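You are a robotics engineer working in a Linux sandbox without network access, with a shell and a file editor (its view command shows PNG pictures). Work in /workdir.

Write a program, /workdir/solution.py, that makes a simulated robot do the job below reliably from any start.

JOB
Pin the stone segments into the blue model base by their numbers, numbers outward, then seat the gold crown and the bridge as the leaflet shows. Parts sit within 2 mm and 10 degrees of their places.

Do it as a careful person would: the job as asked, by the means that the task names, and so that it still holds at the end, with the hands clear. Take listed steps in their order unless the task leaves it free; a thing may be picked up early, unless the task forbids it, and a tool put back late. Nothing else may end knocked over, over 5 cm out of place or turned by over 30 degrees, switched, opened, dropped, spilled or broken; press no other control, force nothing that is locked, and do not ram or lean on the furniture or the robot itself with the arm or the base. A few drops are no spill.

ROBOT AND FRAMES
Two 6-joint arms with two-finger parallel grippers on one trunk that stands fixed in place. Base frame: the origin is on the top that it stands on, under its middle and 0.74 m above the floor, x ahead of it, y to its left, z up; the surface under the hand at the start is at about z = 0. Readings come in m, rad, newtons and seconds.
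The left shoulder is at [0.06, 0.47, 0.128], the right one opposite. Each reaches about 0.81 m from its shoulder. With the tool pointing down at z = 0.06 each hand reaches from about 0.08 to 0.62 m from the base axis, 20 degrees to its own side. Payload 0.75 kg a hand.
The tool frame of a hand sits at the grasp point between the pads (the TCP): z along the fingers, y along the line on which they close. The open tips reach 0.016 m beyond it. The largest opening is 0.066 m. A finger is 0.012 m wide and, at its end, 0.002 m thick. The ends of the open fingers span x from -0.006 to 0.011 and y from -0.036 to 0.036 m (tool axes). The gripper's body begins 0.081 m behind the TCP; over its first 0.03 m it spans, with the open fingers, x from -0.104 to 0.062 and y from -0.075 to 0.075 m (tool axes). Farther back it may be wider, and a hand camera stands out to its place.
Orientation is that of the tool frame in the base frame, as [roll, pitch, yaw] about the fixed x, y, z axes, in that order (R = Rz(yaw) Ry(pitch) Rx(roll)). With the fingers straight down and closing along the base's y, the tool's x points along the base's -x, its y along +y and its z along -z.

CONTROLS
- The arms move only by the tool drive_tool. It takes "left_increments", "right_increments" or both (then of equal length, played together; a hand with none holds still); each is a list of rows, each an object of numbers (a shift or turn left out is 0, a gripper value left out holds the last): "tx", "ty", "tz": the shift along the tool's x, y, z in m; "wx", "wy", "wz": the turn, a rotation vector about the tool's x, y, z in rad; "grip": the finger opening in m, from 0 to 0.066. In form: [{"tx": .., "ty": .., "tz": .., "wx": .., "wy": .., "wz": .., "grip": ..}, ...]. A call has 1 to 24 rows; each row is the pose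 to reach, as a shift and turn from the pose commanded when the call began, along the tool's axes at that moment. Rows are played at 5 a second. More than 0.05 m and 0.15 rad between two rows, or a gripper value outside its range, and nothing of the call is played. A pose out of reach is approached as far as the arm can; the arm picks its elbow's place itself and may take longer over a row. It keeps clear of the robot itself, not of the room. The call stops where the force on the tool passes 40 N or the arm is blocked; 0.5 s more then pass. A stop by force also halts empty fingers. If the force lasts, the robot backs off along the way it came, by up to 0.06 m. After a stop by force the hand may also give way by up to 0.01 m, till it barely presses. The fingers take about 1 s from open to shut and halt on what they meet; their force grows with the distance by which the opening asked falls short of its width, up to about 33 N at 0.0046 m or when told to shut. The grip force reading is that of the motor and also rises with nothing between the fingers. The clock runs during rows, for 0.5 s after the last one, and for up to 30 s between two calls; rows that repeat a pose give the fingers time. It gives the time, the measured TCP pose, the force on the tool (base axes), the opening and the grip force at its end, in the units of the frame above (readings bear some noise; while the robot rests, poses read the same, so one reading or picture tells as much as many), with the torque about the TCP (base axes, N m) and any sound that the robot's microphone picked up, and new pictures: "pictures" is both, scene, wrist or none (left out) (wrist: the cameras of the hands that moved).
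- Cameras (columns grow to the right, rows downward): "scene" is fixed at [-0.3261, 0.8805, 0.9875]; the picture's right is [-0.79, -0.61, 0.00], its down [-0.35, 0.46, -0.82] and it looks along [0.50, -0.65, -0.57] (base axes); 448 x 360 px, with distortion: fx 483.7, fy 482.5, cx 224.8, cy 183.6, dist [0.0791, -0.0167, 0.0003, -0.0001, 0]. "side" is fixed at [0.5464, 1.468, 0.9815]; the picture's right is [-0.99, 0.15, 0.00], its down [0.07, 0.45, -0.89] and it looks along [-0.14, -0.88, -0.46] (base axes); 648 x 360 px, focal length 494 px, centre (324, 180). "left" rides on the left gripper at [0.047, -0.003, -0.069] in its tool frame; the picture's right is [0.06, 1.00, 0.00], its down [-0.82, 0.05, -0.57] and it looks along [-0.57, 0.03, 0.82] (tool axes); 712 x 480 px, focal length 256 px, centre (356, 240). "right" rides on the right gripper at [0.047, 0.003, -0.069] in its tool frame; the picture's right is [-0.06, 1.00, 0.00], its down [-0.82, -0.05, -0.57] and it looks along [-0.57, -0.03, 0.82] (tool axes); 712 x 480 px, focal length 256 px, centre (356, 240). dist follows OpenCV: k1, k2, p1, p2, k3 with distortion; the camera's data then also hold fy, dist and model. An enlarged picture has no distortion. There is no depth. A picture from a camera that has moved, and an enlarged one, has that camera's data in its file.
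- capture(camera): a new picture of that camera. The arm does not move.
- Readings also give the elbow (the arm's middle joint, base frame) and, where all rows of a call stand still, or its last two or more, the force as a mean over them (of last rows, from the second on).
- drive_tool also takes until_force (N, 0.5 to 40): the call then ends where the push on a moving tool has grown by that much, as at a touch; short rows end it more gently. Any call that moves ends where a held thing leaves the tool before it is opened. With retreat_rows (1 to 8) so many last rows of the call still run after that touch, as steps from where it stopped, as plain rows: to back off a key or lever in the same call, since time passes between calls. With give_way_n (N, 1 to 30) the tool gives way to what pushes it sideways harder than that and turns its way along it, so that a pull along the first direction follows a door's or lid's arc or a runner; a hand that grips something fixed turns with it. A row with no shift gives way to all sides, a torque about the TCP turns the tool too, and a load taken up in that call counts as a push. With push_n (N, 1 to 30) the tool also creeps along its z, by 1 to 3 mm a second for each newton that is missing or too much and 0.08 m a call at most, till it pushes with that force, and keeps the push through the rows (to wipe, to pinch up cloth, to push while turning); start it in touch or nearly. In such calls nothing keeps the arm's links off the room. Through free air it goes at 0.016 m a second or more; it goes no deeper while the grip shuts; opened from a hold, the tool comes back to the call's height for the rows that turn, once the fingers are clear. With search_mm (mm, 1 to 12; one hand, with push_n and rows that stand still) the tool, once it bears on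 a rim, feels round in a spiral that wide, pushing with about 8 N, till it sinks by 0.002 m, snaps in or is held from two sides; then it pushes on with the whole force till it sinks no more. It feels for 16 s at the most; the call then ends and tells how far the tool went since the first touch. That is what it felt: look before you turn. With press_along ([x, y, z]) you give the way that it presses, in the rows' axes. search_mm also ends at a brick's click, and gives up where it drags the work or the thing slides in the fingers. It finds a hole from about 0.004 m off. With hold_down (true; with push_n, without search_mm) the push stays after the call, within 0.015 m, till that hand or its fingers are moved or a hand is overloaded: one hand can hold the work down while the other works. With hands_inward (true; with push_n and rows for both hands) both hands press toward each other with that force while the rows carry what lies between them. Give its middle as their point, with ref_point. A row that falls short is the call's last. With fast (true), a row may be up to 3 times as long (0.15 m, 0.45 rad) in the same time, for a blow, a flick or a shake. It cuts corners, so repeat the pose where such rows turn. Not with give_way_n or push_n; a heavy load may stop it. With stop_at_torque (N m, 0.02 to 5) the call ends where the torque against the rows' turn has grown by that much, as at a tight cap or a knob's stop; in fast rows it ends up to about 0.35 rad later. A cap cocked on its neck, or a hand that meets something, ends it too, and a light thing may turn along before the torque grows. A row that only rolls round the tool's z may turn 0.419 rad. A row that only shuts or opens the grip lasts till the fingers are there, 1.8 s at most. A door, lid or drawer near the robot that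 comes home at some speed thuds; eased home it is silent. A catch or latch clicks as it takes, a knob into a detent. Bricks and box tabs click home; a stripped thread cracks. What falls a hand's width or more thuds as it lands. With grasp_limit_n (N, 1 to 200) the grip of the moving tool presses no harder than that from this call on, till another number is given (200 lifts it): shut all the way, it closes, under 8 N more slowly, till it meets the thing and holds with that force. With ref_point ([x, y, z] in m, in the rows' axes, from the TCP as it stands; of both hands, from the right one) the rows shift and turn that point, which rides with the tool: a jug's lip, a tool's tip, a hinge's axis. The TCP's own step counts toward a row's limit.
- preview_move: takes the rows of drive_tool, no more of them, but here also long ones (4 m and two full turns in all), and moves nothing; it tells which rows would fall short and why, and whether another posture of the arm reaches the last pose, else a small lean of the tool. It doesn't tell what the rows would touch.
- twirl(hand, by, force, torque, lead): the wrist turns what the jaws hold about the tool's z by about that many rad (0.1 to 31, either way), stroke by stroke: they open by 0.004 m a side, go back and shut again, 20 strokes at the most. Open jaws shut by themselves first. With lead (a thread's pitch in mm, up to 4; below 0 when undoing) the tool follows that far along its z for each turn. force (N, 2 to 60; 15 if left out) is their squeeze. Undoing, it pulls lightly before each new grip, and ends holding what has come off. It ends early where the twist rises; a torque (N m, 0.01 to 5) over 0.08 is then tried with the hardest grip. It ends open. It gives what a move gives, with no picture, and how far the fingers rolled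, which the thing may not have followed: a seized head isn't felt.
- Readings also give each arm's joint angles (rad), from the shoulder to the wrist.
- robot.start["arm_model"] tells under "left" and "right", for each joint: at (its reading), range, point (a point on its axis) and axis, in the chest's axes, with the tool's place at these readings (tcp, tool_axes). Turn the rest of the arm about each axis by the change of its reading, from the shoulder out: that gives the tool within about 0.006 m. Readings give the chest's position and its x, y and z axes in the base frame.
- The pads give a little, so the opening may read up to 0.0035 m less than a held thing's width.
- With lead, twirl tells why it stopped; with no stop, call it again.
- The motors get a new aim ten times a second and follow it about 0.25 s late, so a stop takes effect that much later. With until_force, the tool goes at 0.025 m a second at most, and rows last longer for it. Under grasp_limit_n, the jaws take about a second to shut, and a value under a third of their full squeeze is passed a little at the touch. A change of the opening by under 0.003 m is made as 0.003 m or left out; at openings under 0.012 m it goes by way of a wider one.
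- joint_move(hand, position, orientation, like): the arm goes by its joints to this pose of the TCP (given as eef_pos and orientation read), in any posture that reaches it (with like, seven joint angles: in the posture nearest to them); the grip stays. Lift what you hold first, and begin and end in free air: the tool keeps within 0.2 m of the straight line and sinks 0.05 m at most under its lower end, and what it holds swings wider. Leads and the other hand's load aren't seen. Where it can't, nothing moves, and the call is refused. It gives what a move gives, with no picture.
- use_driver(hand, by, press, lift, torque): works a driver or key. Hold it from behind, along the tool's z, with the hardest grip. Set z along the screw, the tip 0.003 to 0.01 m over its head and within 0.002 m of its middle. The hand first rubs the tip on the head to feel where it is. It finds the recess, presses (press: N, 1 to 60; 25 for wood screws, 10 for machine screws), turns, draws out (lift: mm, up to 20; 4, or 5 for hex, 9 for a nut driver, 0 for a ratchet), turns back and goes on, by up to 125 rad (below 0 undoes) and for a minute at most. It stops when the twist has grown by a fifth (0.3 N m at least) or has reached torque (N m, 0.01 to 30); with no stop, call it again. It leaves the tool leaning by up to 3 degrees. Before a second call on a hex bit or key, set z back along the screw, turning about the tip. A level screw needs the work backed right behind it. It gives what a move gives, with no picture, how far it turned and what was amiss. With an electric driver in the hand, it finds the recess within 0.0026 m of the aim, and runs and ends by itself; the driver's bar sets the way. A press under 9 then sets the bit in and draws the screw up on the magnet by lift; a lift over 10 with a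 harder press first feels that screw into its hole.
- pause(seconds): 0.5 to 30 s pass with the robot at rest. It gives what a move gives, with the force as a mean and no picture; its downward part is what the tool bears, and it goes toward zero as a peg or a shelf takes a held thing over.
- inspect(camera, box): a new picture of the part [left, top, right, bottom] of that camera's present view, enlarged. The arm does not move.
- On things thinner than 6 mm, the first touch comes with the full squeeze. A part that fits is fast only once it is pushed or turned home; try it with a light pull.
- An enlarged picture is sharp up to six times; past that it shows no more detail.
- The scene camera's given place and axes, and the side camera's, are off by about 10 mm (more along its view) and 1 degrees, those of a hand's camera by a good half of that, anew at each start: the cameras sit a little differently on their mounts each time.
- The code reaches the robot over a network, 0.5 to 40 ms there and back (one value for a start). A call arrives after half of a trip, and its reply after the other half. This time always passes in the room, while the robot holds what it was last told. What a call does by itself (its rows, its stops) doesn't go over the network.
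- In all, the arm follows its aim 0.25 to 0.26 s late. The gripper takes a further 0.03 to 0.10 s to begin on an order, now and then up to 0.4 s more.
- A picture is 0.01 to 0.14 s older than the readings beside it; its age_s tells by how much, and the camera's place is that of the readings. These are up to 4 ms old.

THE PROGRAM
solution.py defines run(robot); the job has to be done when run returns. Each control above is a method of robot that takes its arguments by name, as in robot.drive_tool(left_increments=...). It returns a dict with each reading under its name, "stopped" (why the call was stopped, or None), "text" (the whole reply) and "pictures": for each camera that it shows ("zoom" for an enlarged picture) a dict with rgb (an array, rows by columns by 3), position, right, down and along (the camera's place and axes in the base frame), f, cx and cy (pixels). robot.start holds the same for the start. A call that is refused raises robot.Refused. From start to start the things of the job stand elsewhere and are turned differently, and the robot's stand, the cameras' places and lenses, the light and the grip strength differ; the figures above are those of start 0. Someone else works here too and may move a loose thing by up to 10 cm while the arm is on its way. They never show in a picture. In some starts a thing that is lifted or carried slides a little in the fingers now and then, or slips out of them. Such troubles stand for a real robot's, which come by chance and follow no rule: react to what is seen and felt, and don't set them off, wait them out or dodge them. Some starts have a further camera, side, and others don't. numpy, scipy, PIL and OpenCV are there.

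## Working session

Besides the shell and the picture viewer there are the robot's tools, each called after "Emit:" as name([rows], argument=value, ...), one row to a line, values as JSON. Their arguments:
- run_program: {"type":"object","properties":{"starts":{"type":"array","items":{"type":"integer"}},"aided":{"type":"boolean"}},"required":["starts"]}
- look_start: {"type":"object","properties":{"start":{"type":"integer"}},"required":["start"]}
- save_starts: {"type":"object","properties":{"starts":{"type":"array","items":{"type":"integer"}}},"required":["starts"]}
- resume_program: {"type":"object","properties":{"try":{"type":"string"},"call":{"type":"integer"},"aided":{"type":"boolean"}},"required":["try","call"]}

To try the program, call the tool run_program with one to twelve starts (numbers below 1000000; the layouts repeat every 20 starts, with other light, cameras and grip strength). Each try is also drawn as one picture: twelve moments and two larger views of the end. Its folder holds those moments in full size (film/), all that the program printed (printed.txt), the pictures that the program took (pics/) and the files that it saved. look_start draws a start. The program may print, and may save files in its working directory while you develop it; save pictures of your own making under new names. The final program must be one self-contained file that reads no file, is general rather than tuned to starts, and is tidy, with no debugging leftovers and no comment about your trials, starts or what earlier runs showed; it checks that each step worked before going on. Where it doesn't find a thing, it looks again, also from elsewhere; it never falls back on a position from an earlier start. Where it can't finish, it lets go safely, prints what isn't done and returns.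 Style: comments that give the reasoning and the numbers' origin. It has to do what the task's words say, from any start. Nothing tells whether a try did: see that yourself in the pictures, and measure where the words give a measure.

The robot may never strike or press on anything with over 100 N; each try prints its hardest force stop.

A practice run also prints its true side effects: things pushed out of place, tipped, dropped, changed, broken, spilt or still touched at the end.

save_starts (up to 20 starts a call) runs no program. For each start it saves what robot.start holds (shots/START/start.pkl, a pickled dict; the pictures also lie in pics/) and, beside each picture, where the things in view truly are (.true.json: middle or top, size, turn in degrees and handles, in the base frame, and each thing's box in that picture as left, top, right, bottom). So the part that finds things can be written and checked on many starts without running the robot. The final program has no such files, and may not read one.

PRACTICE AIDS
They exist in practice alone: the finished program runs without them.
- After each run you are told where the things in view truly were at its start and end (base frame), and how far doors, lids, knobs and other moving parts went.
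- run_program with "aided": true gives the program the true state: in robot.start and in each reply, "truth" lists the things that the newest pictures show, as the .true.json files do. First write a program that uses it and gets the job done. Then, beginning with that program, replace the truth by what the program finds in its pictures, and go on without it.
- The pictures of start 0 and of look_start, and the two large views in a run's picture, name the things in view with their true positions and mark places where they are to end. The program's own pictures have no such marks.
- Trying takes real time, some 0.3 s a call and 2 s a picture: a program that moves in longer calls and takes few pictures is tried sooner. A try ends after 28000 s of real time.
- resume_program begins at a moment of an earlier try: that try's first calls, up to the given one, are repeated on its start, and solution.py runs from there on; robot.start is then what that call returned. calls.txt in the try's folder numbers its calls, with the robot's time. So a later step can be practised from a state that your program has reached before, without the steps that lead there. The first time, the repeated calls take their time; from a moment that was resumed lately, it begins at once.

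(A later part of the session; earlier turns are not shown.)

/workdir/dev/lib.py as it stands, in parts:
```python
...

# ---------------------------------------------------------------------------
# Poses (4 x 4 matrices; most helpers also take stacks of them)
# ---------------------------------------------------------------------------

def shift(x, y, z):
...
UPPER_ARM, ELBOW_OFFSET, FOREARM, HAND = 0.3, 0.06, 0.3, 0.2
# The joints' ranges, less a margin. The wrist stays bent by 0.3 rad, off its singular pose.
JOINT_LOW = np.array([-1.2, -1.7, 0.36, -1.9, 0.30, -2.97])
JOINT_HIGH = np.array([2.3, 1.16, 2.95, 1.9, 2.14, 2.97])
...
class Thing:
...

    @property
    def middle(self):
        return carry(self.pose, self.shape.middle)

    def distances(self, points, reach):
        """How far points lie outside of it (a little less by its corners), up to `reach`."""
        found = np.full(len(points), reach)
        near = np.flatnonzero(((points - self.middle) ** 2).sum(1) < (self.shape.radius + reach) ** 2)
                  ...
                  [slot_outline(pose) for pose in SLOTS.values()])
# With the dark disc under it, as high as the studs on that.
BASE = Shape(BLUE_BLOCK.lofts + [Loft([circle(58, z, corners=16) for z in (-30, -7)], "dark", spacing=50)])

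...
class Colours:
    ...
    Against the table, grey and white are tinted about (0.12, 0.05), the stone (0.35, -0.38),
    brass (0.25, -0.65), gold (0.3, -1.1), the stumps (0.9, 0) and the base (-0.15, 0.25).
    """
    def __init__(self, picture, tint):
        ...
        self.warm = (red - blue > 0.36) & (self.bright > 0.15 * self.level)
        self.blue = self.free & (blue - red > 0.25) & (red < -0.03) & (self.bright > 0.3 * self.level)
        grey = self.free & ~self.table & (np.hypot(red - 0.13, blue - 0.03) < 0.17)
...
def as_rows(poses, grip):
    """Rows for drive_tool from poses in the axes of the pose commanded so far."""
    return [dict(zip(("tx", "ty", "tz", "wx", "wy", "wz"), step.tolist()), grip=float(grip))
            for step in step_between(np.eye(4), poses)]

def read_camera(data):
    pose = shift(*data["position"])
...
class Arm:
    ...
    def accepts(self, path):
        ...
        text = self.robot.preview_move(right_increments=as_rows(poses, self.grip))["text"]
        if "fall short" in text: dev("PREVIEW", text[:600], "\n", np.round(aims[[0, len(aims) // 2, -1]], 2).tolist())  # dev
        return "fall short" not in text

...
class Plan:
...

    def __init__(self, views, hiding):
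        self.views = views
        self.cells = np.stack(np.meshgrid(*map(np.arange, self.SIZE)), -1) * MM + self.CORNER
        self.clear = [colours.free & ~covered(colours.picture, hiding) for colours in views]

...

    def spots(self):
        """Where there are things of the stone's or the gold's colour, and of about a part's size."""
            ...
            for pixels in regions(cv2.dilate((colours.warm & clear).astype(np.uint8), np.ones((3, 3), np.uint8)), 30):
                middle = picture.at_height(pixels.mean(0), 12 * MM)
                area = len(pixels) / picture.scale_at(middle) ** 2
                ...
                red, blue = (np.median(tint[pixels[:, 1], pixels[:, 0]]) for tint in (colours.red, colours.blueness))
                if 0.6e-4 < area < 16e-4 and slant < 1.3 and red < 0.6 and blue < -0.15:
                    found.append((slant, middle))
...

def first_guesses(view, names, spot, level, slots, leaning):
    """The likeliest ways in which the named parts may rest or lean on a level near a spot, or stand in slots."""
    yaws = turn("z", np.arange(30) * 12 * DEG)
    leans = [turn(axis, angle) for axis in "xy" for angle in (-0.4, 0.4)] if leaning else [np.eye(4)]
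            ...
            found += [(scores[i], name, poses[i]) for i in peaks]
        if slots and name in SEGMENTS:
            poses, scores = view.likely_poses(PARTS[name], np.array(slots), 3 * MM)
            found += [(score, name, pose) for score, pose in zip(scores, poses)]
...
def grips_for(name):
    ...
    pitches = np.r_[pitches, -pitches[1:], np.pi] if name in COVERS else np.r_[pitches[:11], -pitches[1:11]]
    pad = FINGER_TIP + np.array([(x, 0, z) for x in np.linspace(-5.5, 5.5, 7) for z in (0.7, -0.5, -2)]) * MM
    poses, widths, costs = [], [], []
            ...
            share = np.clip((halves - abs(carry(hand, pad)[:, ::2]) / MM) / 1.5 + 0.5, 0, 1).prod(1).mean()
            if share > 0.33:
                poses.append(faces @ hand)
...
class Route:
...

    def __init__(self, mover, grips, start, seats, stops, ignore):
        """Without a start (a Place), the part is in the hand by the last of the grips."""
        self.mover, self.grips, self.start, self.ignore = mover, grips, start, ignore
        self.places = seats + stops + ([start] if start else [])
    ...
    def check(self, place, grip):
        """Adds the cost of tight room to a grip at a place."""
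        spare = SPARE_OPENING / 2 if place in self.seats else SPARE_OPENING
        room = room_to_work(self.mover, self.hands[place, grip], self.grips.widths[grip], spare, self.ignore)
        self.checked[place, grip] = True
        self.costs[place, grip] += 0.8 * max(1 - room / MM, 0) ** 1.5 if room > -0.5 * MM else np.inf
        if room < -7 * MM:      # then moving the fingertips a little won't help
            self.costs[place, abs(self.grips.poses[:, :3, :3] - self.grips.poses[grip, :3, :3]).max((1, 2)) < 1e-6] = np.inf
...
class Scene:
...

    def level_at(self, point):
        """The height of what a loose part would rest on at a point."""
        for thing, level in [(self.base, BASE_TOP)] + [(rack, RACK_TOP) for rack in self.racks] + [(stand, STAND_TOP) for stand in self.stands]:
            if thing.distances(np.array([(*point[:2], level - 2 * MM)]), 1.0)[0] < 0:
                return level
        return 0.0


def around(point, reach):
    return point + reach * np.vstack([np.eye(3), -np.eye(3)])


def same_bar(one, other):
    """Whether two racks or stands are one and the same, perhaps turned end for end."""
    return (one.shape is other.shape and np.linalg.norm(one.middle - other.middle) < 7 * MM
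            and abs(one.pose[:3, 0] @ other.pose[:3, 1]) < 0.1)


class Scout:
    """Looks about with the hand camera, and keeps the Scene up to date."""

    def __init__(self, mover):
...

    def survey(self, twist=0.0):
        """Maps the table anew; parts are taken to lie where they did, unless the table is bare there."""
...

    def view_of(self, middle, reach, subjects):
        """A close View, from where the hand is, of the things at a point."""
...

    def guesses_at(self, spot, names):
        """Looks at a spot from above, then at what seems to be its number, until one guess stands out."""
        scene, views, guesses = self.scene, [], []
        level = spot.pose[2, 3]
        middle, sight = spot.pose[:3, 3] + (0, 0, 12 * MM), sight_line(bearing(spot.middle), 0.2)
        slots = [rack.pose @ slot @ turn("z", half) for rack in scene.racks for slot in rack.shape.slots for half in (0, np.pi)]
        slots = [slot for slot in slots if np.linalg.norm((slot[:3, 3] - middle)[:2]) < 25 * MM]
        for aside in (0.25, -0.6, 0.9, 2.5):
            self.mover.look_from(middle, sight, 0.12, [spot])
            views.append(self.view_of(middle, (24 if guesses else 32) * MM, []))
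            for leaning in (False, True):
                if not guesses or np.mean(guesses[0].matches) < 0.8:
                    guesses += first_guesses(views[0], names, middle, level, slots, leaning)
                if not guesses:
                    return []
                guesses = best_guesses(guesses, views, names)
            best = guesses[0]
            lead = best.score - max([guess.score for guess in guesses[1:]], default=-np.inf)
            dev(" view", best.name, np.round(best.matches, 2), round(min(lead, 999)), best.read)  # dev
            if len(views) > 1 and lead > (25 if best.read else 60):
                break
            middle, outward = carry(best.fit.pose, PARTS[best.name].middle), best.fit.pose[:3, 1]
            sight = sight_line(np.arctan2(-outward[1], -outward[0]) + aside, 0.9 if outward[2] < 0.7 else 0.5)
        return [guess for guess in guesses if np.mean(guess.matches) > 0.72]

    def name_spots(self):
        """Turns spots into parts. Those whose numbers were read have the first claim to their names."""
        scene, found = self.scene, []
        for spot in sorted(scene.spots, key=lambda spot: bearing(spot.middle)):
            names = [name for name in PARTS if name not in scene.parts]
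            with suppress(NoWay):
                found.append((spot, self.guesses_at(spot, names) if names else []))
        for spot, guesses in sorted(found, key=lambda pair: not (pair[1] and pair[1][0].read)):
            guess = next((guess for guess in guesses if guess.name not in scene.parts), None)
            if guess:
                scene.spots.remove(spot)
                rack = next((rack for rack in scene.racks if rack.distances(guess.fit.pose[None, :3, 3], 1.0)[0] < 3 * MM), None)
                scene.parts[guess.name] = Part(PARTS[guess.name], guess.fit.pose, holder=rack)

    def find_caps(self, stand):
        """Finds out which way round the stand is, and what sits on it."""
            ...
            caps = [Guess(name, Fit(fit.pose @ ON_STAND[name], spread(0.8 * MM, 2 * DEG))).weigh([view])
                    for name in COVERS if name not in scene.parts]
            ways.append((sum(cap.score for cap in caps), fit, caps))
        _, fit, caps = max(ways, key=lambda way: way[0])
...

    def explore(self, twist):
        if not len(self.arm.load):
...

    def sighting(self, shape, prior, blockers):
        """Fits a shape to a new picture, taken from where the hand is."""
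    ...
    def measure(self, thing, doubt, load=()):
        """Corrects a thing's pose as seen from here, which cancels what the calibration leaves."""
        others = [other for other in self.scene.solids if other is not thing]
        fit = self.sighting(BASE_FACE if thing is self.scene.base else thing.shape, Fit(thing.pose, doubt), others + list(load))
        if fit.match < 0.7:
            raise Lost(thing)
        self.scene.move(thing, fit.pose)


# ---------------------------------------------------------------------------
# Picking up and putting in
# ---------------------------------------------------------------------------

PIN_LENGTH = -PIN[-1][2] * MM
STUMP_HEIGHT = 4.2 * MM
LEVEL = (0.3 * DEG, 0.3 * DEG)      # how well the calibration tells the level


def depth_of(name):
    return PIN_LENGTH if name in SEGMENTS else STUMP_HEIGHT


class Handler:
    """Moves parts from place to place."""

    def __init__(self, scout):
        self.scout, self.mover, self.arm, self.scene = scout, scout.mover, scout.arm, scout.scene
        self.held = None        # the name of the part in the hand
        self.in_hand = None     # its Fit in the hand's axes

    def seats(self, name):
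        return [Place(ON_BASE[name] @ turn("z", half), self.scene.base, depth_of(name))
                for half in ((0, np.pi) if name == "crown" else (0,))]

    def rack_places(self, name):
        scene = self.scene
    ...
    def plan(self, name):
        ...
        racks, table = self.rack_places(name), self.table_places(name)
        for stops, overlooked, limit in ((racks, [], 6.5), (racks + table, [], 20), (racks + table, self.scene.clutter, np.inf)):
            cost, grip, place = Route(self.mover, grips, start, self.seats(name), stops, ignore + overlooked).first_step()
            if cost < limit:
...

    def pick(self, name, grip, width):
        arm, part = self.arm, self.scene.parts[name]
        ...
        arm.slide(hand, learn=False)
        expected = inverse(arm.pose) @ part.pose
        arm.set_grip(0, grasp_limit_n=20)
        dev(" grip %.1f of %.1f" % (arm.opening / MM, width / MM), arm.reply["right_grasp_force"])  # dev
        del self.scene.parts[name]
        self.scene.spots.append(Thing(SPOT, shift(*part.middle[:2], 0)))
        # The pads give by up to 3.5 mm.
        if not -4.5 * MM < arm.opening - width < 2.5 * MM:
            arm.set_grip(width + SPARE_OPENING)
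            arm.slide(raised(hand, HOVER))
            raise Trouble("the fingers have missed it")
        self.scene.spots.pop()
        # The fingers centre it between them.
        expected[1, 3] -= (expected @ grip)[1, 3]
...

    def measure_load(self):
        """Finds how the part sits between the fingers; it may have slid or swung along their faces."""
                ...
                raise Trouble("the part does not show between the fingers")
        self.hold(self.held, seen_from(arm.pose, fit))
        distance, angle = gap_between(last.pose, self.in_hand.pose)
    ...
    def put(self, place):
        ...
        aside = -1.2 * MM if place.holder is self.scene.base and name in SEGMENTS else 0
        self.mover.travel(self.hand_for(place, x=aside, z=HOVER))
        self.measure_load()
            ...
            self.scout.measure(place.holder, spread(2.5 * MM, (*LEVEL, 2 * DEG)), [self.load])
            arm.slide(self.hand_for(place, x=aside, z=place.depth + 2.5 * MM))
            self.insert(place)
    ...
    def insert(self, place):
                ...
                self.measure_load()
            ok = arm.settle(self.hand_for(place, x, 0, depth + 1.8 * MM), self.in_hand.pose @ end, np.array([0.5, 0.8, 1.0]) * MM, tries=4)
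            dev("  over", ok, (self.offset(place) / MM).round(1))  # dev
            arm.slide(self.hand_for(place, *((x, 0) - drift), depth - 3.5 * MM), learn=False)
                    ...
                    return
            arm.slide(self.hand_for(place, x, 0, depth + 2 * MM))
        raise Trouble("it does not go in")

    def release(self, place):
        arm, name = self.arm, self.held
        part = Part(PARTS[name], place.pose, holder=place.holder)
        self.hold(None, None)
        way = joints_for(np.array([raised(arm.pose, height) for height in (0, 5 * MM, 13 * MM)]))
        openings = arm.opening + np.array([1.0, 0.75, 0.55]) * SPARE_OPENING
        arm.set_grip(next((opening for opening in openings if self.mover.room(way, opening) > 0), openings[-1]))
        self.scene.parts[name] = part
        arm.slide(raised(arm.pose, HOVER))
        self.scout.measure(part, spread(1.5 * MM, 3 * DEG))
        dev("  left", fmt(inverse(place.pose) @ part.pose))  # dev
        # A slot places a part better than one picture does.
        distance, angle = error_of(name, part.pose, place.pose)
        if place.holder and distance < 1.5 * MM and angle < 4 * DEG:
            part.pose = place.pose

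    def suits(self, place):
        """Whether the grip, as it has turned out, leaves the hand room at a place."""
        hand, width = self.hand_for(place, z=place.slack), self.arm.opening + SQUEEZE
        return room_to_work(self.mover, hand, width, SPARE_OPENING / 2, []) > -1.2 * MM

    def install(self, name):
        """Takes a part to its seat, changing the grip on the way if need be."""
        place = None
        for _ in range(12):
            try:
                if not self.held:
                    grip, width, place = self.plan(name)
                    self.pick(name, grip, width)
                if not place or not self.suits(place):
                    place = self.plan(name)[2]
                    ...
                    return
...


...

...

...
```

View /tmp/m.png

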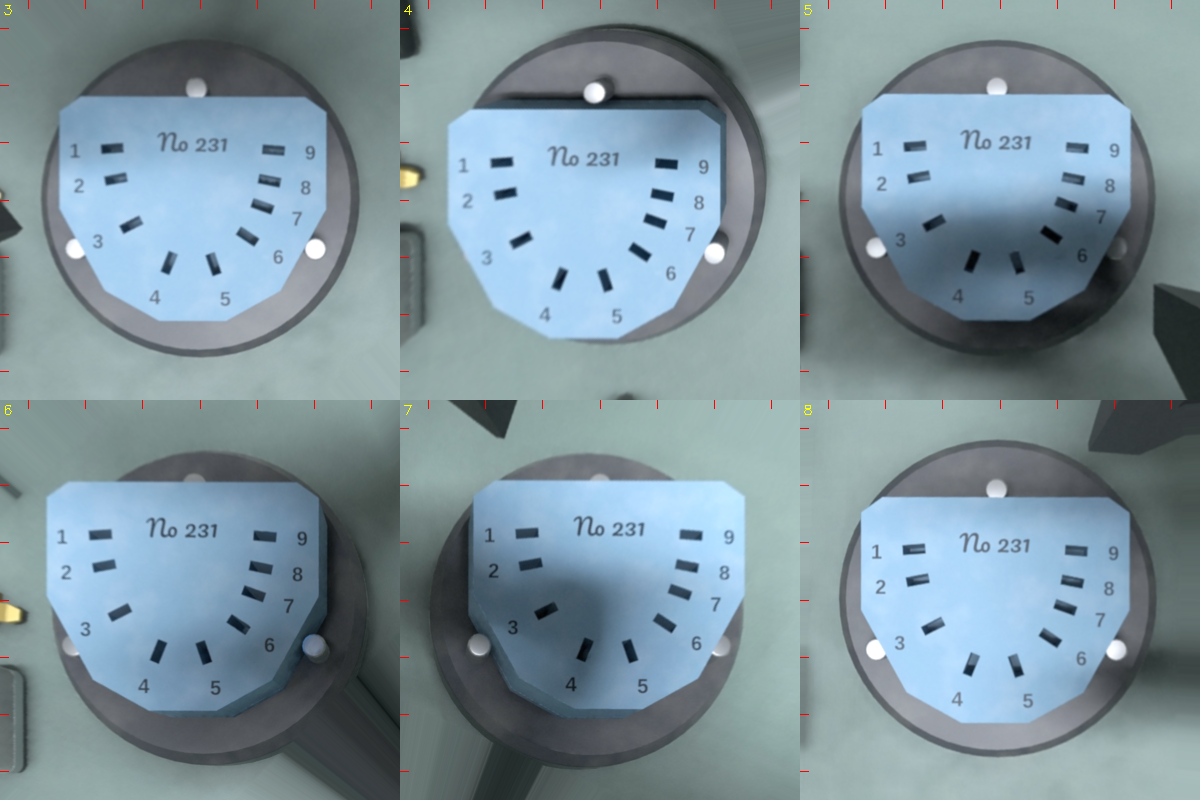

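```bash
cd /workdir/dev; cp -r src /tmp/src_022; python3 - <<'E'
from ed import *
# --- geometry / arm
sub('b_geometry.py','''# The joints' ranges, less a margin. The wrist stays bent by 0.3 rad, off its singular pose.
JOINT_LOW = np.array([-1.2, -1.7, 0.36,''','''# The joints' ranges, less a margin. Elbow and wrist stay bent by 0.3 rad, off their singular poses.
JOINT_LOW = np.array([-1.2, -1.7, 0.52,''')
sub('b_geometry.py','''

# ---------------------------------------------------------------------------
# The right arm's kinematics''','''

def levelled(pose):
    return shift(*pose[:3, 3]) @ turn("z", heading(pose))


# ---------------------------------------------------------------------------
# The right arm's kinematics''')
between('g_arm.py','    return [dict(zip(("tx"','def read_camera','''    steps = step_between(np.eye(4), poses)
    for last, spin in zip(steps[:, 3:], steps[1:, 3:]):
        # Past half a turn the rotation vector has to go on growing, or the row would lead back the other way.
        longer = spin - 2 * np.pi * unit(spin)
        if spin.any() and np.linalg.norm(longer - last) < np.linalg.norm(spin - last):
            spin[:] = longer
    return [dict(zip(("tx", "ty", "tz", "wx", "wy", "wz"), step.tolist()), grip=float(grip)) for step in steps]


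''')
sub('g_arm.py','''text[:600], "\\n", np''','''text[:200], np''')
sub('d_models.py','''# With the dark disc under it, as high as the studs on that.
BASE = Shape(BLUE_BLOCK.lofts + [Loft([circle(58, z, corners=16) for z in (-30, -7)], "dark", spacing=50)])''',
'''# With the dark disc under it, and the three studs on that.
BASE = Shape(BLUE_BLOCK.lofts + [Loft([circle(56, z, corners=16) for z in (-30, -14)], "dark", spacing=50)] +
             [Loft([circle(3.5, z, x, y, 6) for z in (-14, -9)], "white", spacing=50) for x, y in ((0, 39), (-42, -18), (42, -18))])''')
# --- colours / survey
sub('f_colours.py','''brass (0.25, -0.65), gold (0.3, -1.1), the stumps (0.9, 0) and the base (-0.15, 0.25).''','''brass (0.25, -0.65), gold (0.3, -1.1), porcelain (0.17, -0.1), the stumps (0.9, 0) and the base (-0.15, 0.25).''')
sub('f_colours.py','''        self.blue = self.free''','''        self.porcelain = (np.hypot(red - 0.18, blue + 0.12) < 0.1) & (self.bright > 0.6 * self.level)
        self.blue = self.free''')
sub('j_survey.py','''    def __init__(self, views, hiding):
        self.views = views''','''    def __init__(self, views, hiding, rim=2):
        self.views = views''')
sub('j_survey.py','~covered(colours.picture, hiding) for','~covered(colours.picture, hiding, rim) for')
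between('j_survey.py','    def spots(self):','                middle = picture.at_height(pixels.mean(0), 12','''    def spots(self, kind):
        """Where there are things of a part's colour ("warm" or "porcelain") and of about its size."""
        found = []
        for colours, clear in zip(self.views, self.clear):
            picture = colours.picture
            for pixels in regions(cv2.dilate((getattr(colours, kind) & clear).astype(np.uint8), np.ones((3, 3), np.uint8)), 30):
''')
sub('j_survey.py','red < 0.6 and blue < -0.15:','red < 0.6 and blue < -0.05:')
# --- recognition
between('k_recognition.py','def first_guesses','    yaws = turn','''def first_guesses(view, names, spot, level, sockets, leaning):
    """The likeliest ways in which the named parts may rest or lean on a level near a spot, or sit in their sockets."""
''')
sub('k_recognition.py','''        if slots and name in SEGMENTS:
            poses, scores = view.likely_poses(PARTS[name], np.array(slots), 3 * MM)''','''        near = [pose for pose in sockets(name) if np.linalg.norm((pose[:3, 3] - spot)[:2]) < 25 * MM]
        if near:
            poses, scores = view.likely_poses(PARTS[name], np.array(near), 3 * MM)''')
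# --- planning
sub('l_planning.py','''    pad = FINGER_TIP + np.array([(x, 0, z) for x in np.linspace(-5.5, 5.5, 7) for z in (0.7, -0.5, -2)]) * MM''',
'''    # The hand may stop a millimetre or two short, so what counts is the strip just behind the tips.
    pad = FINGER_TIP + np.array([(x, 0, z) for x in np.linspace(-5.5, 5.5, 7) for z in (0, -1.5, -3)]) * MM''')
sub('l_planning.py','if share > 0.33:','if share > 0.36:')
sub('l_planning.py','''    def __init__(self, mover, grips, start, seats, stops, ignore):
        """Without a start (a Place), the part is in the hand by the last of the grips."""
        self.mover, self.grips, self.start, self.ignore = mover, grips, start, ignore''','''    def __init__(self, mover, grips, start, seats, stops, ignore, leeway):
        """Without a start (a Place), the part is in the hand by the last of the grips.

        The leeway is how much of the margins round things may be used up.
        """
        self.mover, self.grips, self.start, self.ignore, self.leeway = mover, grips, start, ignore, leeway''')
sub('l_planning.py','''        spare = SPARE_OPENING / 2 if place in self.seats else SPARE_OPENING
''','''        spare = SPARE_OPENING / 2 if place in self.seats or self.leeway > MM else SPARE_OPENING
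''')
sub('l_planning.py','if room > -0.5 * MM else np.inf','if room > -self.leeway else np.inf')
sub('l_planning.py','if room < -7 * MM:  ','if room < -self.leeway - 6 * MM:  ')
# --- scout
between('m_scout.py','    def level_at','def around','''    def level_at(self, point):
        """The height of what a loose part would rest on at a point."""
        plumb = np.array([(*point[:2], z) for z in np.arange(0.5, 32) * MM])
        inside = np.min([thing.distances(plumb, 1.0) for thing in [self.base] + self.racks + self.stands], axis=0) < 0
        return plumb[inside, 2].max(initial=0.0)

    def sockets(self, name):
        """The poses in which a part may sit in the base or a rack."""
        slots = [(self.base, SLOTS.values())] + [(rack, rack.shape.slots) for rack in self.racks]
        return [holder.pose @ slot @ turn("z", half) for half in (0, np.pi)
                for holder, each in (slots if name in SEGMENTS else [(self.base, [ON_BASE[name]])]) for slot in each]

    def holder_of(self, name, pose):
        """The base if a part is in its seat, else the rack that it stands in, if any."""
        distance, angle = error_of(name, pose, self.base.pose @ ON_BASE[name])
        if distance < 4 * MM and angle < 10 * DEG:
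            return self.base
        return next((rack for rack in self.racks if pose[2, 2] > 0.95 and rack.distances(pose[None, :3, 3], 1.0)[0] < 3 * MM), None)


''')
between('m_scout.py','    def survey(self','    def view_of','''    def survey(self, views):
        """Maps the table anew; parts are taken to lie where they did, unless the table is bare there."""
        scene = self.scene
        scene.leaflets = find_leaflets(views, 6 * MM) or scene.leaflets
        scene.wall = min(find_wall(views), SHOULDER[1] - FOOT_RADIUS)
        self.follow_base(views)
        plan = Plan(views, scene.leaflets + OWN_PARTS + [scene.base] + [scene.parts[name] for name in scene.seated])
        old = scene.racks + scene.stands
        scene.racks, scene.stands = ([next((known for known in old if same_bar(known, bar)), bar) for bar in bars]
                                     for bars in (plan.racks(), plan.stands()))
        scene.parts = {name: part for name, part in scene.parts.items()
                       if (part.holder in scene.solids if part.holder else not plan.is_bare(part.middle))}
        scene.spots = []
        self.mark_spots(views, "warm")
        self.map_ground(views)
        dev("survey", len(scene.racks), len(scene.stands), len(scene.spots), len(scene.clutter), len(scene.free), round(scene.wall, 3))  # dev

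    def mark_spots(self, views, kind):
        scene = self.scene
        spots = Plan(views, scene.leaflets + OWN_PARTS + list(scene.parts.values()), rim=4).spots(kind)
        # The other job's parts lie beyond y = 0.2.
        scene.spots += [Thing(SPOT, shift(*spot[:2], scene.level_at(spot))) for spot in spots if spot[1] < 0.2]

    def map_ground(self, views):
        scene = self.scene
        scene.clutter, scene.free = Plan(views, OWN_PARTS + scene.solids + scene.leaflets + scene.spots).ground()

''')
between('m_scout.py','    def guesses_at','    def find_caps','''    def guesses_at(self, spot, names):
        """Looks at a spot from above, then at what seems to be its number, until one guess stands out."""
        scene, views, guesses = self.scene, [], []
        level = spot.pose[2, 3]
        middle, sight = spot.pose[:3, 3] + (0, 0, 12 * MM), sight_line(bearing(spot.middle), 0.2)
        for aside in (0.25, -0.6, 0.9, 2.5):
            try:
                self.mover.look_from(middle, sight, 0.12, [spot])
            except NoWay:
                break
            views.append(self.view_of(middle, (24 if guesses else 32) * MM, []))
            for leaning in (False, True):
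                if not guesses or np.mean(guesses[0].matches) < 0.8:
                    guesses += first_guesses(views[0], names, middle, level, scene.sockets, leaning)
                if not guesses:
                    return []
                guesses = best_guesses(guesses, views, names)
            best = guesses[0]
            lead = best.score - max([guess.score for guess in guesses[1:]], default=-np.inf)
            dev(" view", best.name, np.round(best.matches, 2), round(best.score), round(min(lead, 999)), best.read)  # dev
            if len(views) > 1 and (lead > (25 if best.read else 60) or np.mean(best.matches) < 0.6):
                break
            middle, outward = carry(best.fit.pose, PARTS[best.name].middle), best.fit.pose[:3, 1]
            sight = sight_line(np.arctan2(-outward[1], -outward[0]) + aside, 0.9 if outward[2] < 0.7 else 0.5)
        return [guess for guess in guesses if np.mean(guess.matches) > 0.72]

    def name_spots(self, names):
        """Turns spots into the named parts. Those whose numbers were read have the first claim to their names."""
        scene = self.scene
        found = [(spot, self.guesses_at(spot, names)) for spot in sorted(scene.spots, key=lambda spot: bearing(spot.middle))]
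        for spot, guesses in sorted((pair for pair in found if pair[1]), key=lambda pair: (not pair[1][0].read, -np.mean(pair[1][0].matches))):
            guess = next((guess for guess in guesses if guess.name not in scene.parts), None)
            if guess:
                part = Part(PARTS[guess.name], guess.fit.pose, holder=scene.holder_of(guess.name, guess.fit.pose))
                # One part may have shown as two spots.
                if all(np.linalg.norm(part.middle - other.middle) > 5 * MM for other in scene.parts.values()):
                    scene.parts[guess.name] = part
                scene.spots.remove(spot)

''')
sub('m_scout.py','''    def find_caps(self, stand):''','''    def find_caps(self, stand, names):''')
sub('m_scout.py','''for name in COVERS if name not in scene.parts]
            ways''','''for name in COVERS if name in names]
            ways''')
sub('m_scout.py','''ways.append((sum(cap.score for cap in caps), fit, caps))''','''ways.append((sum(cap.score for cap in caps) + 200 * fit.match, fit, caps))''')
between('m_scout.py','    def explore(self','    def sighting','''    def explore(self, twist, held):
        """Maps the table, and finds the parts that are neither known nor held."""
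        scene = self.scene

        def missing():
            return [name for name in PARTS if name not in scene.parts and name != held]

        views = self.wide_views(twist)
        self.survey(views)
        for stand in scene.stands:
            if any(name in COVERS for name in missing()):
                with suppress(NoWay):
                    self.find_caps(stand, missing())
        if "bridge" in missing():
            self.mark_spots(views, "porcelain")
        if missing():
            self.name_spots(missing())
        if scene.spots and not missing():
            scene.spots = []
            self.map_ground(views)

''')
sub('m_scout.py','''        others = [other for other in self.scene.solids if other is not thing]
        fit = self.sighting(BASE_FACE if thing is self.scene.base else thing.shape, Fit(thing.pose, doubt), others + list(load))
        if fit.match < 0.7:
            raise Lost(thing)
        self.scene.move(thing, fit.pose)
''','''        others = [other for other in self.scene.solids if other is not thing]
        prior = Fit(thing.pose if isinstance(thing, Part) else levelled(thing.pose), doubt)
        fit = self.sighting(BASE_FACE if thing is self.scene.base else thing.shape, prior, others + list(load))
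        if fit.match < 0.7:
            raise Lost(thing)
        self.scene.move(thing, fit.pose)

    def height_in_seat(self, name):
        """Looks from outside at a part in the base, and tells how much too high it stands."""
        scene, part = self.scene, self.scene.parts[name]
        inward = heading(scene.base.pose @ ON_BASE[name]) - np.pi / 2
        for aside in (0.0, -0.7, 0.7):
            sight = sight_line(inward + aside, 0.9)
            way = part.middle - self.arm.camera_pose(self.arm.reading)[:3, 3]
            if aside or unit(way) @ sight < 0.85 or np.linalg.norm(way) > 0.16:
                self.mover.look_from(part.middle, sight, 0.12, [scene.base] + [scene.parts[each] for each in scene.seated])
            self.measure(scene.base, spread(1.5 * MM, (*LEVEL, 1 * DEG)))
            seat = scene.base.pose @ ON_BASE[name]
            view = self.view_of(part.middle, part.shape.radius + 3 * MM, [part])
            # On its pin or stump it can only be too high, and that shows well from the side.
            fits = [fit_edges(view.picture, part.shape, Fit(shift(0, 0, z * MM) @ seat, spread(np.array([0.4, 0.4, 1.2]) * MM, 2 * DEG)), view.blockers)
                    for z in (0, 2, 4, 6)]
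            fit = max(fits, key=lambda fit: fit.match)
            error = inverse(seat) @ fit.pose
            digit = view.digit_match(name, fit.pose) if name in SEGMENTS else None
            devfit(view.picture, part.shape, Fit(seat, fit.cov), fit, view.blockers)  # dev
            dev("  check", name, "m%.2f" % fit.match, fmt(error), digit and round(float(digit), 2))  # dev
            # The job allows 2 mm and 10 degrees; the rest is for what a picture may err by.
            if (fit.match > 0.72 and np.linalg.norm(error[:2, 3]) < 1.4 * MM and gap_between(seat, fit.pose)[1] < 7 * DEG
                    and (digit is None or digit > 0.66)):
                return error[2, 3]
        raise Lost(part)
''')
# --- handling
sub('n_handling.py','''        for stops, overlooked, limit in ((racks, [], 6.5), (racks + table, [], 20), (racks + table, self.scene.clutter, np.inf)):
            cost, grip, place = Route(self.mover, grips, start, self.seats(name), stops, ignore + overlooked).first_step()''',
'''        # First the quick search; last one in which a finger may brush what lies close by.
        for stops, leeway, limit in ((racks, 0.5 * MM, 6.5), (racks + table, 0.5 * MM, 20), (racks + table, 2.8 * MM, np.inf)):
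            cost, grip, place = Route(self.mover, grips, start, self.seats(name), stops, ignore, leeway).first_step()''')
between('n_handling.py','    def pick(self','        expected = inverse(arm.pose)','''    def opening_for(self, hand, width, ignore):
        """The widest opening round a part for which there is room."""
        spares = np.array([1.0, 0.75, 0.5]) * SPARE_OPENING
        return width + next((spare for spare in spares if room_to_work(self.mover, hand, width, spare, ignore) > 0), spares[-1])

    def pick(self, name, grip, width):
        arm, part = self.arm, self.scene.parts[name]
        arm.set_grip(self.opening_for(part.pose @ grip, width, [part]))
        self.mover.travel(raised(part.pose @ grip, HOVER))
        self.scout.measure(part, spread(1.0 * MM, 2 * DEG))
        hand = part.pose @ grip
        arm.settle(raised(hand, 3 * MM), shift(*FINGER_TIP), 1.0 * MM)
        # Too deep is better than too high. A tip may rest on the table here, which says nothing about the joints.
        for _ in range(3):
            arm.slide(raised(hand, -0.6 * MM), learn=False)
            if (carry(arm.pose, FINGER_TIP) - carry(hand, FINGER_TIP))[2] < 0.6 * MM:
                break
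''')
between('n_handling.py','        del self.scene.parts[name]\n        self.scene.spots.append','        # The fingers centre','''        # The pads give by up to 3.5 mm.
        if not -4.5 * MM < arm.opening - width < 2.5 * MM:
            raise Lost(part)
        del self.scene.parts[name]
''')
between('n_handling.py','    def measure_load(self','        self.hold(self.held, seen_from(arm.pose, fit))','''    def search_load(self):
        """The Fit of a part that has slid by up to 8 mm, or swung, along the fingers' faces."""
        arm, shape = self.arm, PARTS[self.held]
        view = self.scout.view_of(carry(arm.pose, FINGER_TIP), 30 * MM, [])
        slides = np.array([(x, 0, z) for x in np.arange(-8, 8.1, 0.8) for z in np.arange(-6, 9.1, 1.5)]) * MM @ arm.pose[:3, :3].T
        starts = []
        for angle in np.arange(-90, 91, 5) * DEG:
            pose = arm.pose @ shift(*FINGER_TIP) @ turn("y", angle) @ shift(*-FINGER_TIP) @ self.in_hand.pose
            search = EdgeSearch(view.picture, shape, pose, view.blockers)
            if len(search.shown) > 30:
                scores = search.contrasts(pose, slides) - 0.1 * abs(angle)
                starts += [(scores[i], shift(*slides[i]) @ pose) for i in np.argsort(-scores)[:6]]
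        doubt, fits = spread(np.array([1.2, 0.4, 1.5]) * MM, np.array([2, 4, 3]) * DEG), []
        for _, pose in sorted(starts, key=lambda start: -start[0])[:36]:
            for _ in range(2):
                fit = fit_edges(view.picture, shape, seen_from(inverse(arm.pose), Fit(inverse(arm.pose) @ pose, doubt)), view.blockers, pose, 6)
                pose = fit.pose
            fits.append(fit)
        fit = max(fits, key=lambda fit: fit.match)
        devfit(view.picture, shape, Fit(self.load.pose, fit.cov), fit, view.blockers)  # dev
        return fit

    def measure_load(self):
        """Finds how the part sits between the fingers now."""
        arm, last = self.arm, self.in_hand
        if arm.has_lost_load():
            raise Trouble("it has slipped out of the fingers")
        prior = Fit(last.pose, last.cov + spread(np.array([0.4, 0.15, 0.4]) * MM, np.array([0.6, 1.5, 0.6]) * DEG))
        fit = self.scout.sighting(PARTS[self.held], seen_from(inverse(arm.pose), prior), self.scene.solids)
        if fit.match < 0.8:
            found = self.search_load()
            fit = found if found.match > fit.match + 0.06 else fit
            dev("  swung", round(fit.match, 2), fmt(inverse(arm.pose @ last.pose) @ fit.pose))  # dev
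            if fit.match < 0.66:
                raise Trouble("it does not show between the fingers")
''')
sub('n_handling.py','self.mover.travel(self.hand_for(place, x=aside, z=HOVER))','self.mover.travel(self.hand_for(place, x=aside, z=HOVER + place.slack * 2))')
sub('n_handling.py','arm.slide(self.hand_for(place, x=aside, z=place.depth + 2.5 * MM))','arm.slide(self.hand_for(place, x=aside, z=place.poised + 0.7 * MM))')
sub('n_handling.py','''            ok = arm.settle(self.hand_for(place, x, 0, depth + 1.8 * MM),''','''            arm.settle(self.hand_for(place, x, 0, place.poised),''')
sub('n_handling.py','dev("  over", ok, ','dev("  over", ')
sub('n_handling.py','arm.slide(self.hand_for(place, x, 0, depth + 2 * MM))','arm.slide(self.hand_for(place, x, 0, place.poised))')
sub('l_planning.py','''    @property
    def slack(self):''','''    @property
    def poised(self):
        """The height from which a part is aimed: a pin just over its slot, a cap just over the teeth beside it."""
        return max(self.depth + 1.8 * MM, 9 * MM)

    @property
    def slack(self):''')
between('n_handling.py','    def release(self','    def suits','''    def release(self, place):
        arm, name = self.arm, self.held
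        part = Part(PARTS[name], place.pose, holder=place.holder)
        self.hold(None, None)
        arm.set_grip(self.opening_for(arm.pose, arm.opening + SQUEEZE, []))
        self.scene.parts[name] = part
        arm.slide(raised(arm.pose, HOVER))
        if place.holder is not self.scene.base:
            self.scout.measure(part, spread(1.5 * MM, 3 * DEG))
            dev("  left", fmt(inverse(place.pose) @ part.pose))  # dev
            # A slot places a part better than one picture does.
            distance, angle = error_of(name, part.pose, place.pose)
            if place.holder and distance < 1.5 * MM and angle < 4 * DEG:
                part.pose = place.pose

    def set_down(self):
        """Lets the held part go just over a bare patch of table, whichever way up it is."""
        arm, mover = self.arm, self.mover
        for point, pose in product(self.scene.free, orientations(heading(arm.pose) + np.pi + np.arange(8) * np.pi / 4, (0, 0.4, -0.4), (0,))):
            pose = shift(*point - carry(pose, FINGER_TIP)[:2], TABLE_MARGIN - mover.lowest(pose)) @ pose
            if mover.room(joints_for(np.array([pose, raised(pose, HOVER)])), arm.opening + 2 * SPARE_OPENING, loaded=False) > -MM:
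                with suppress(NoWay):
                    mover.travel(raised(pose, HOVER))
                    arm.slide(raised(pose, -TABLE_MARGIN), learn=False)
                    self.hold(None, None)
                    arm.set_grip(arm.opening + 2 * SPARE_OPENING)
                    return arm.slide(raised(pose, 40 * MM))
        raise Trouble("there is no room to set it down")

    def press(self, name, depth):
        """Pushes a part home with the shut fingertips; the soft joints make about a newton of each millimetre."""
        arm, part = self.arm, self.scene.parts[name]
        top = carry(part.pose, (0, 0, part.shape.corners[:, 2].max()))
        arm.set_grip(0)
        for pose in orientations(heading(part.pose) + np.array([1, 3, 0, 2]) * np.pi / 2, (0, 0.3, -0.3), (0,)):
            pose[:3, 3] = top - pose[:3, :3] @ FINGER_TIP
            if self.mover.room(joints_for(np.array([pose, raised(pose, HOVER)])), ignore=[part]) > -MM:
                self.mover.travel(raised(pose, HOVER))
                self.scout.measure(self.scene.base, spread(1.5 * MM, (*LEVEL, 1 * DEG)))
                pose[:3, 3] += carry(part.pose, (0, 0, part.shape.corners[:, 2].max())) - top
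                arm.settle(raised(pose, 9 * MM), shift(*FINGER_TIP), 1.0 * MM)
                arm.slide(raised(pose, -depth), pace=0.004, learn=False)
                dev("  pressed", arm.reply["right_ft_force"], fmt(inverse(pose) @ arm.pose))  # dev
                return arm.slide(raised(pose, HOVER))

''')
sub('n_handling.py','''                print(f"Planning anew for {name}: {reason}.")''','''                print(f"Planning anew for part {name}: {reason}.")''')
between('o_job.py','class Job',None,'''class Job:
    # So many troubles with one part, and it is left out.
    PATIENCE = 10

    def __init__(self, robot):
        self.arm, self.scene = Arm(robot), Scene()
        self.mover = Mover(self.arm, self.scene)
        self.scout = Scout(self.mover)
        self.handler = Handler(self.scout)
        self.mapped = False     # whether the Scene is up to date
        self.current = None     # the name of the part that is being worked on
        self.checked = set()    # the parts that were last seen well seated
        self.troubles = dict.fromkeys([None, *PARTS], 0)
        self.troubles_in_hand = 0

    def check(self, name):
        """Makes sure that a part sits right; one that stands high is pressed, and else taken out again."""
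        self.current = name
        self.checked.discard(name)
        for depth in (6 * MM, 14 * MM, 0):
            if self.scout.height_in_seat(name) < 1.2 * MM:
                return self.checked.add(name)
            if depth:
                self.handler.press(name, depth)
        self.scene.parts[name].holder = None
        raise Trouble("it does not go home")

    def wanted(self):
        """The parts, in the leaflet's order, that are not given up; a cap also needs what it covers."""
        return [name for name in PARTS if all(self.troubles[each] < self.PATIENCE for each in (name, *COVERS.get(name, ())))]

    def assemble(self):
        """Goes on from whatever state the work is in, to its end."""
        scene, handler = self.scene, self.handler
        if not scene.base:
            self.scout.calibrate()
        if not self.mapped:
            if not handler.held:
                self.arm.set_grip(WIDE_OPEN)
            # Each survey holds the camera differently, so that the fingers hide something else.
            self.scout.explore(0.5 * np.sin(2.4 * sum(self.troubles.values())), handler.held)
            self.mapped = True
        dev(sorted(map(str, scene.parts)))  # dev
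        if handler.held and (self.troubles_in_hand > 1 or handler.held not in self.wanted()):
            handler.set_down()
            raise Trouble("it has been set down for a new grip")
        for name in self.wanted():
            if name not in scene.seated:
                self.current = name
                dev("==", name)  # dev
                snapshot(self, "install %s" % name)  # dev
                if name not in scene.parts and name != handler.held:
                    raise Trouble("it has not been found")
                handler.install(name)
                self.check(name)
            elif name not in self.checked:
                self.check(name)
        # A later step may have upset an earlier one.
        dev("== final")  # dev
        snapshot(self, "final")  # dev
        for name in sorted(self.wanted(), key=lambda name: COVERS.get(name, (name,))[-1]):
            self.check(name)

    def recover(self, trouble):
        """Gets the hand clear, and forgets what may no longer be true."""
        arm, scene, handler = self.arm, self.scene, self.handler
        self.troubles[self.current] += 1
        self.mapped = False
        self.mover.refused = self.mover.refused[:0]
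        if arm.has_lost_load():
            handler.hold(None, None)
        self.troubles_in_hand = self.troubles_in_hand + 1 if handler.held else 0
        for name, part in list(scene.parts.items()):
            if part is getattr(trouble, "thing", None) or (name == self.current and part.holder is not scene.base):
                del scene.parts[name]
                self.checked.discard(name)
                scene.spots.append(Thing(SPOT, shift(*part.middle[:2], scene.level_at(part.middle))))
        self.lift()

    def lift(self):
        """Draws the hand straight up out of whatever it is among, without what it was not meant to hold."""
        arm = self.arm
        with suppress(Trouble):
            if not self.handler.held and arm.grip == 0:
                arm.set_grip(arm.opening + SPARE_OPENING)
            if self.mover.lowest(arm.pose) < Mover.CRUISE_HEIGHT - 20 * MM:
                arm.slide(raised(arm.pose, HOVER))

    def work(self):
        while self.troubles[None] < self.PATIENCE and sum(self.troubles.values()) < 4 * self.PATIENCE:
            try:
                return self.assemble()
            except Exception as trouble:    # whatever it was, the remedy is to get clear and look again
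                if DEV["calls"] > DEV.get("limit", 1e9): raise  # dev
                dev("TROUBLE", trouble if isinstance(trouble, Trouble) else "!!" + traceback.format_exc()[-900:])  # dev
                print(f"Looking again (part {self.current}): {trouble}.")
                self.recover(trouble)
                snapshot(self, "trouble")  # dev

    def withdraw(self):
        """Sets down what is still held, and takes the hand well away from the model."""
        with suppress(Trouble):
            if self.handler.held:
                self.handler.set_down()
        self.lift()
        with suppress(Trouble):
            self.mover.travel(link_poses(HUB_JOINTS)[3])


def run(robot):
    park_left_arm(robot)
    job = Job(robot)
    job.work()
    job.withdraw()
    undone = [str(name) for name in PARTS if name not in job.checked]
    print("Not done: seating " + ", ".join(undone) + "." if undone else "All nine segments, the crown and the bridge are seated.")
''')
E
cat > y1.py <<'E'
_run=run
_init=Job.__init__
def init(self,robot): _init(self,robot); DEV['job']=self
Job.__init__=init
_print=print
def print(*a): pass
def finish():
    J=DEV.pop('job'); save(J.scout); _print(len(J.checked),'checked;',sum('TROUBLE' in l for l in DEV['lines']),'troubles')
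def run(robot):
    try: _run(Tap(robot))
    except Exception: dev(traceback.format_exc()[-700:])
    finally: finish()
E
cat > y3.py <<'E'
def run(robot):
    robot=Tap(robot); J=restore(SNAP,robot); DEV['calls']=SNAP_CALL; DEV['job']=J
    try:
        if 'HOOK' in globals(): HOOK(J)
        J.work(); J.withdraw()
    except Exception: dev(traceback.format_exc()[-700:])
    finally: finish()
E
python3 - <<'E'
s=open('/workdir/dev/sm.py').read()
s=s.replace("        elif x.startswith(('TROUBLE'","""        elif x.startswith('  check'):
            v=[float(a) for a in re.findall(r'-?\\d+\\.\\d+',x)]; out+=(f'x{n}' if n>1 else '')+('' if v[0]>.8 and max(map(abs,v[1:4]))<1 and max(map(abs,v[4:7]))<4 and (len(v)<8 or v[7]>.75) else f' <p{p} '+x[8:].replace(' | ','|')+'>'); n=0
        elif x.startswith(('PREVIEW','STOP','  pressed','TROUBLE'""")
s=s.replace("x.strip()[:70]","x.strip().replace('TROUBLE','T:')[:60]")
open('/workdir/dev/sm.py','w').write(s)
E
python3 build.py xdev.py y1.py && python3 -c "
import lib
for n in lib.PARTS: print(n,len(lib.grips_for(n).costs),end='; ')"
```

```text
1 1148; 2 1148; 3 1176; 4 1144; 5 1148; 6 1160; 7 1076; 8 1128; 9 1152; crown 1004; bridge 1004; 
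```

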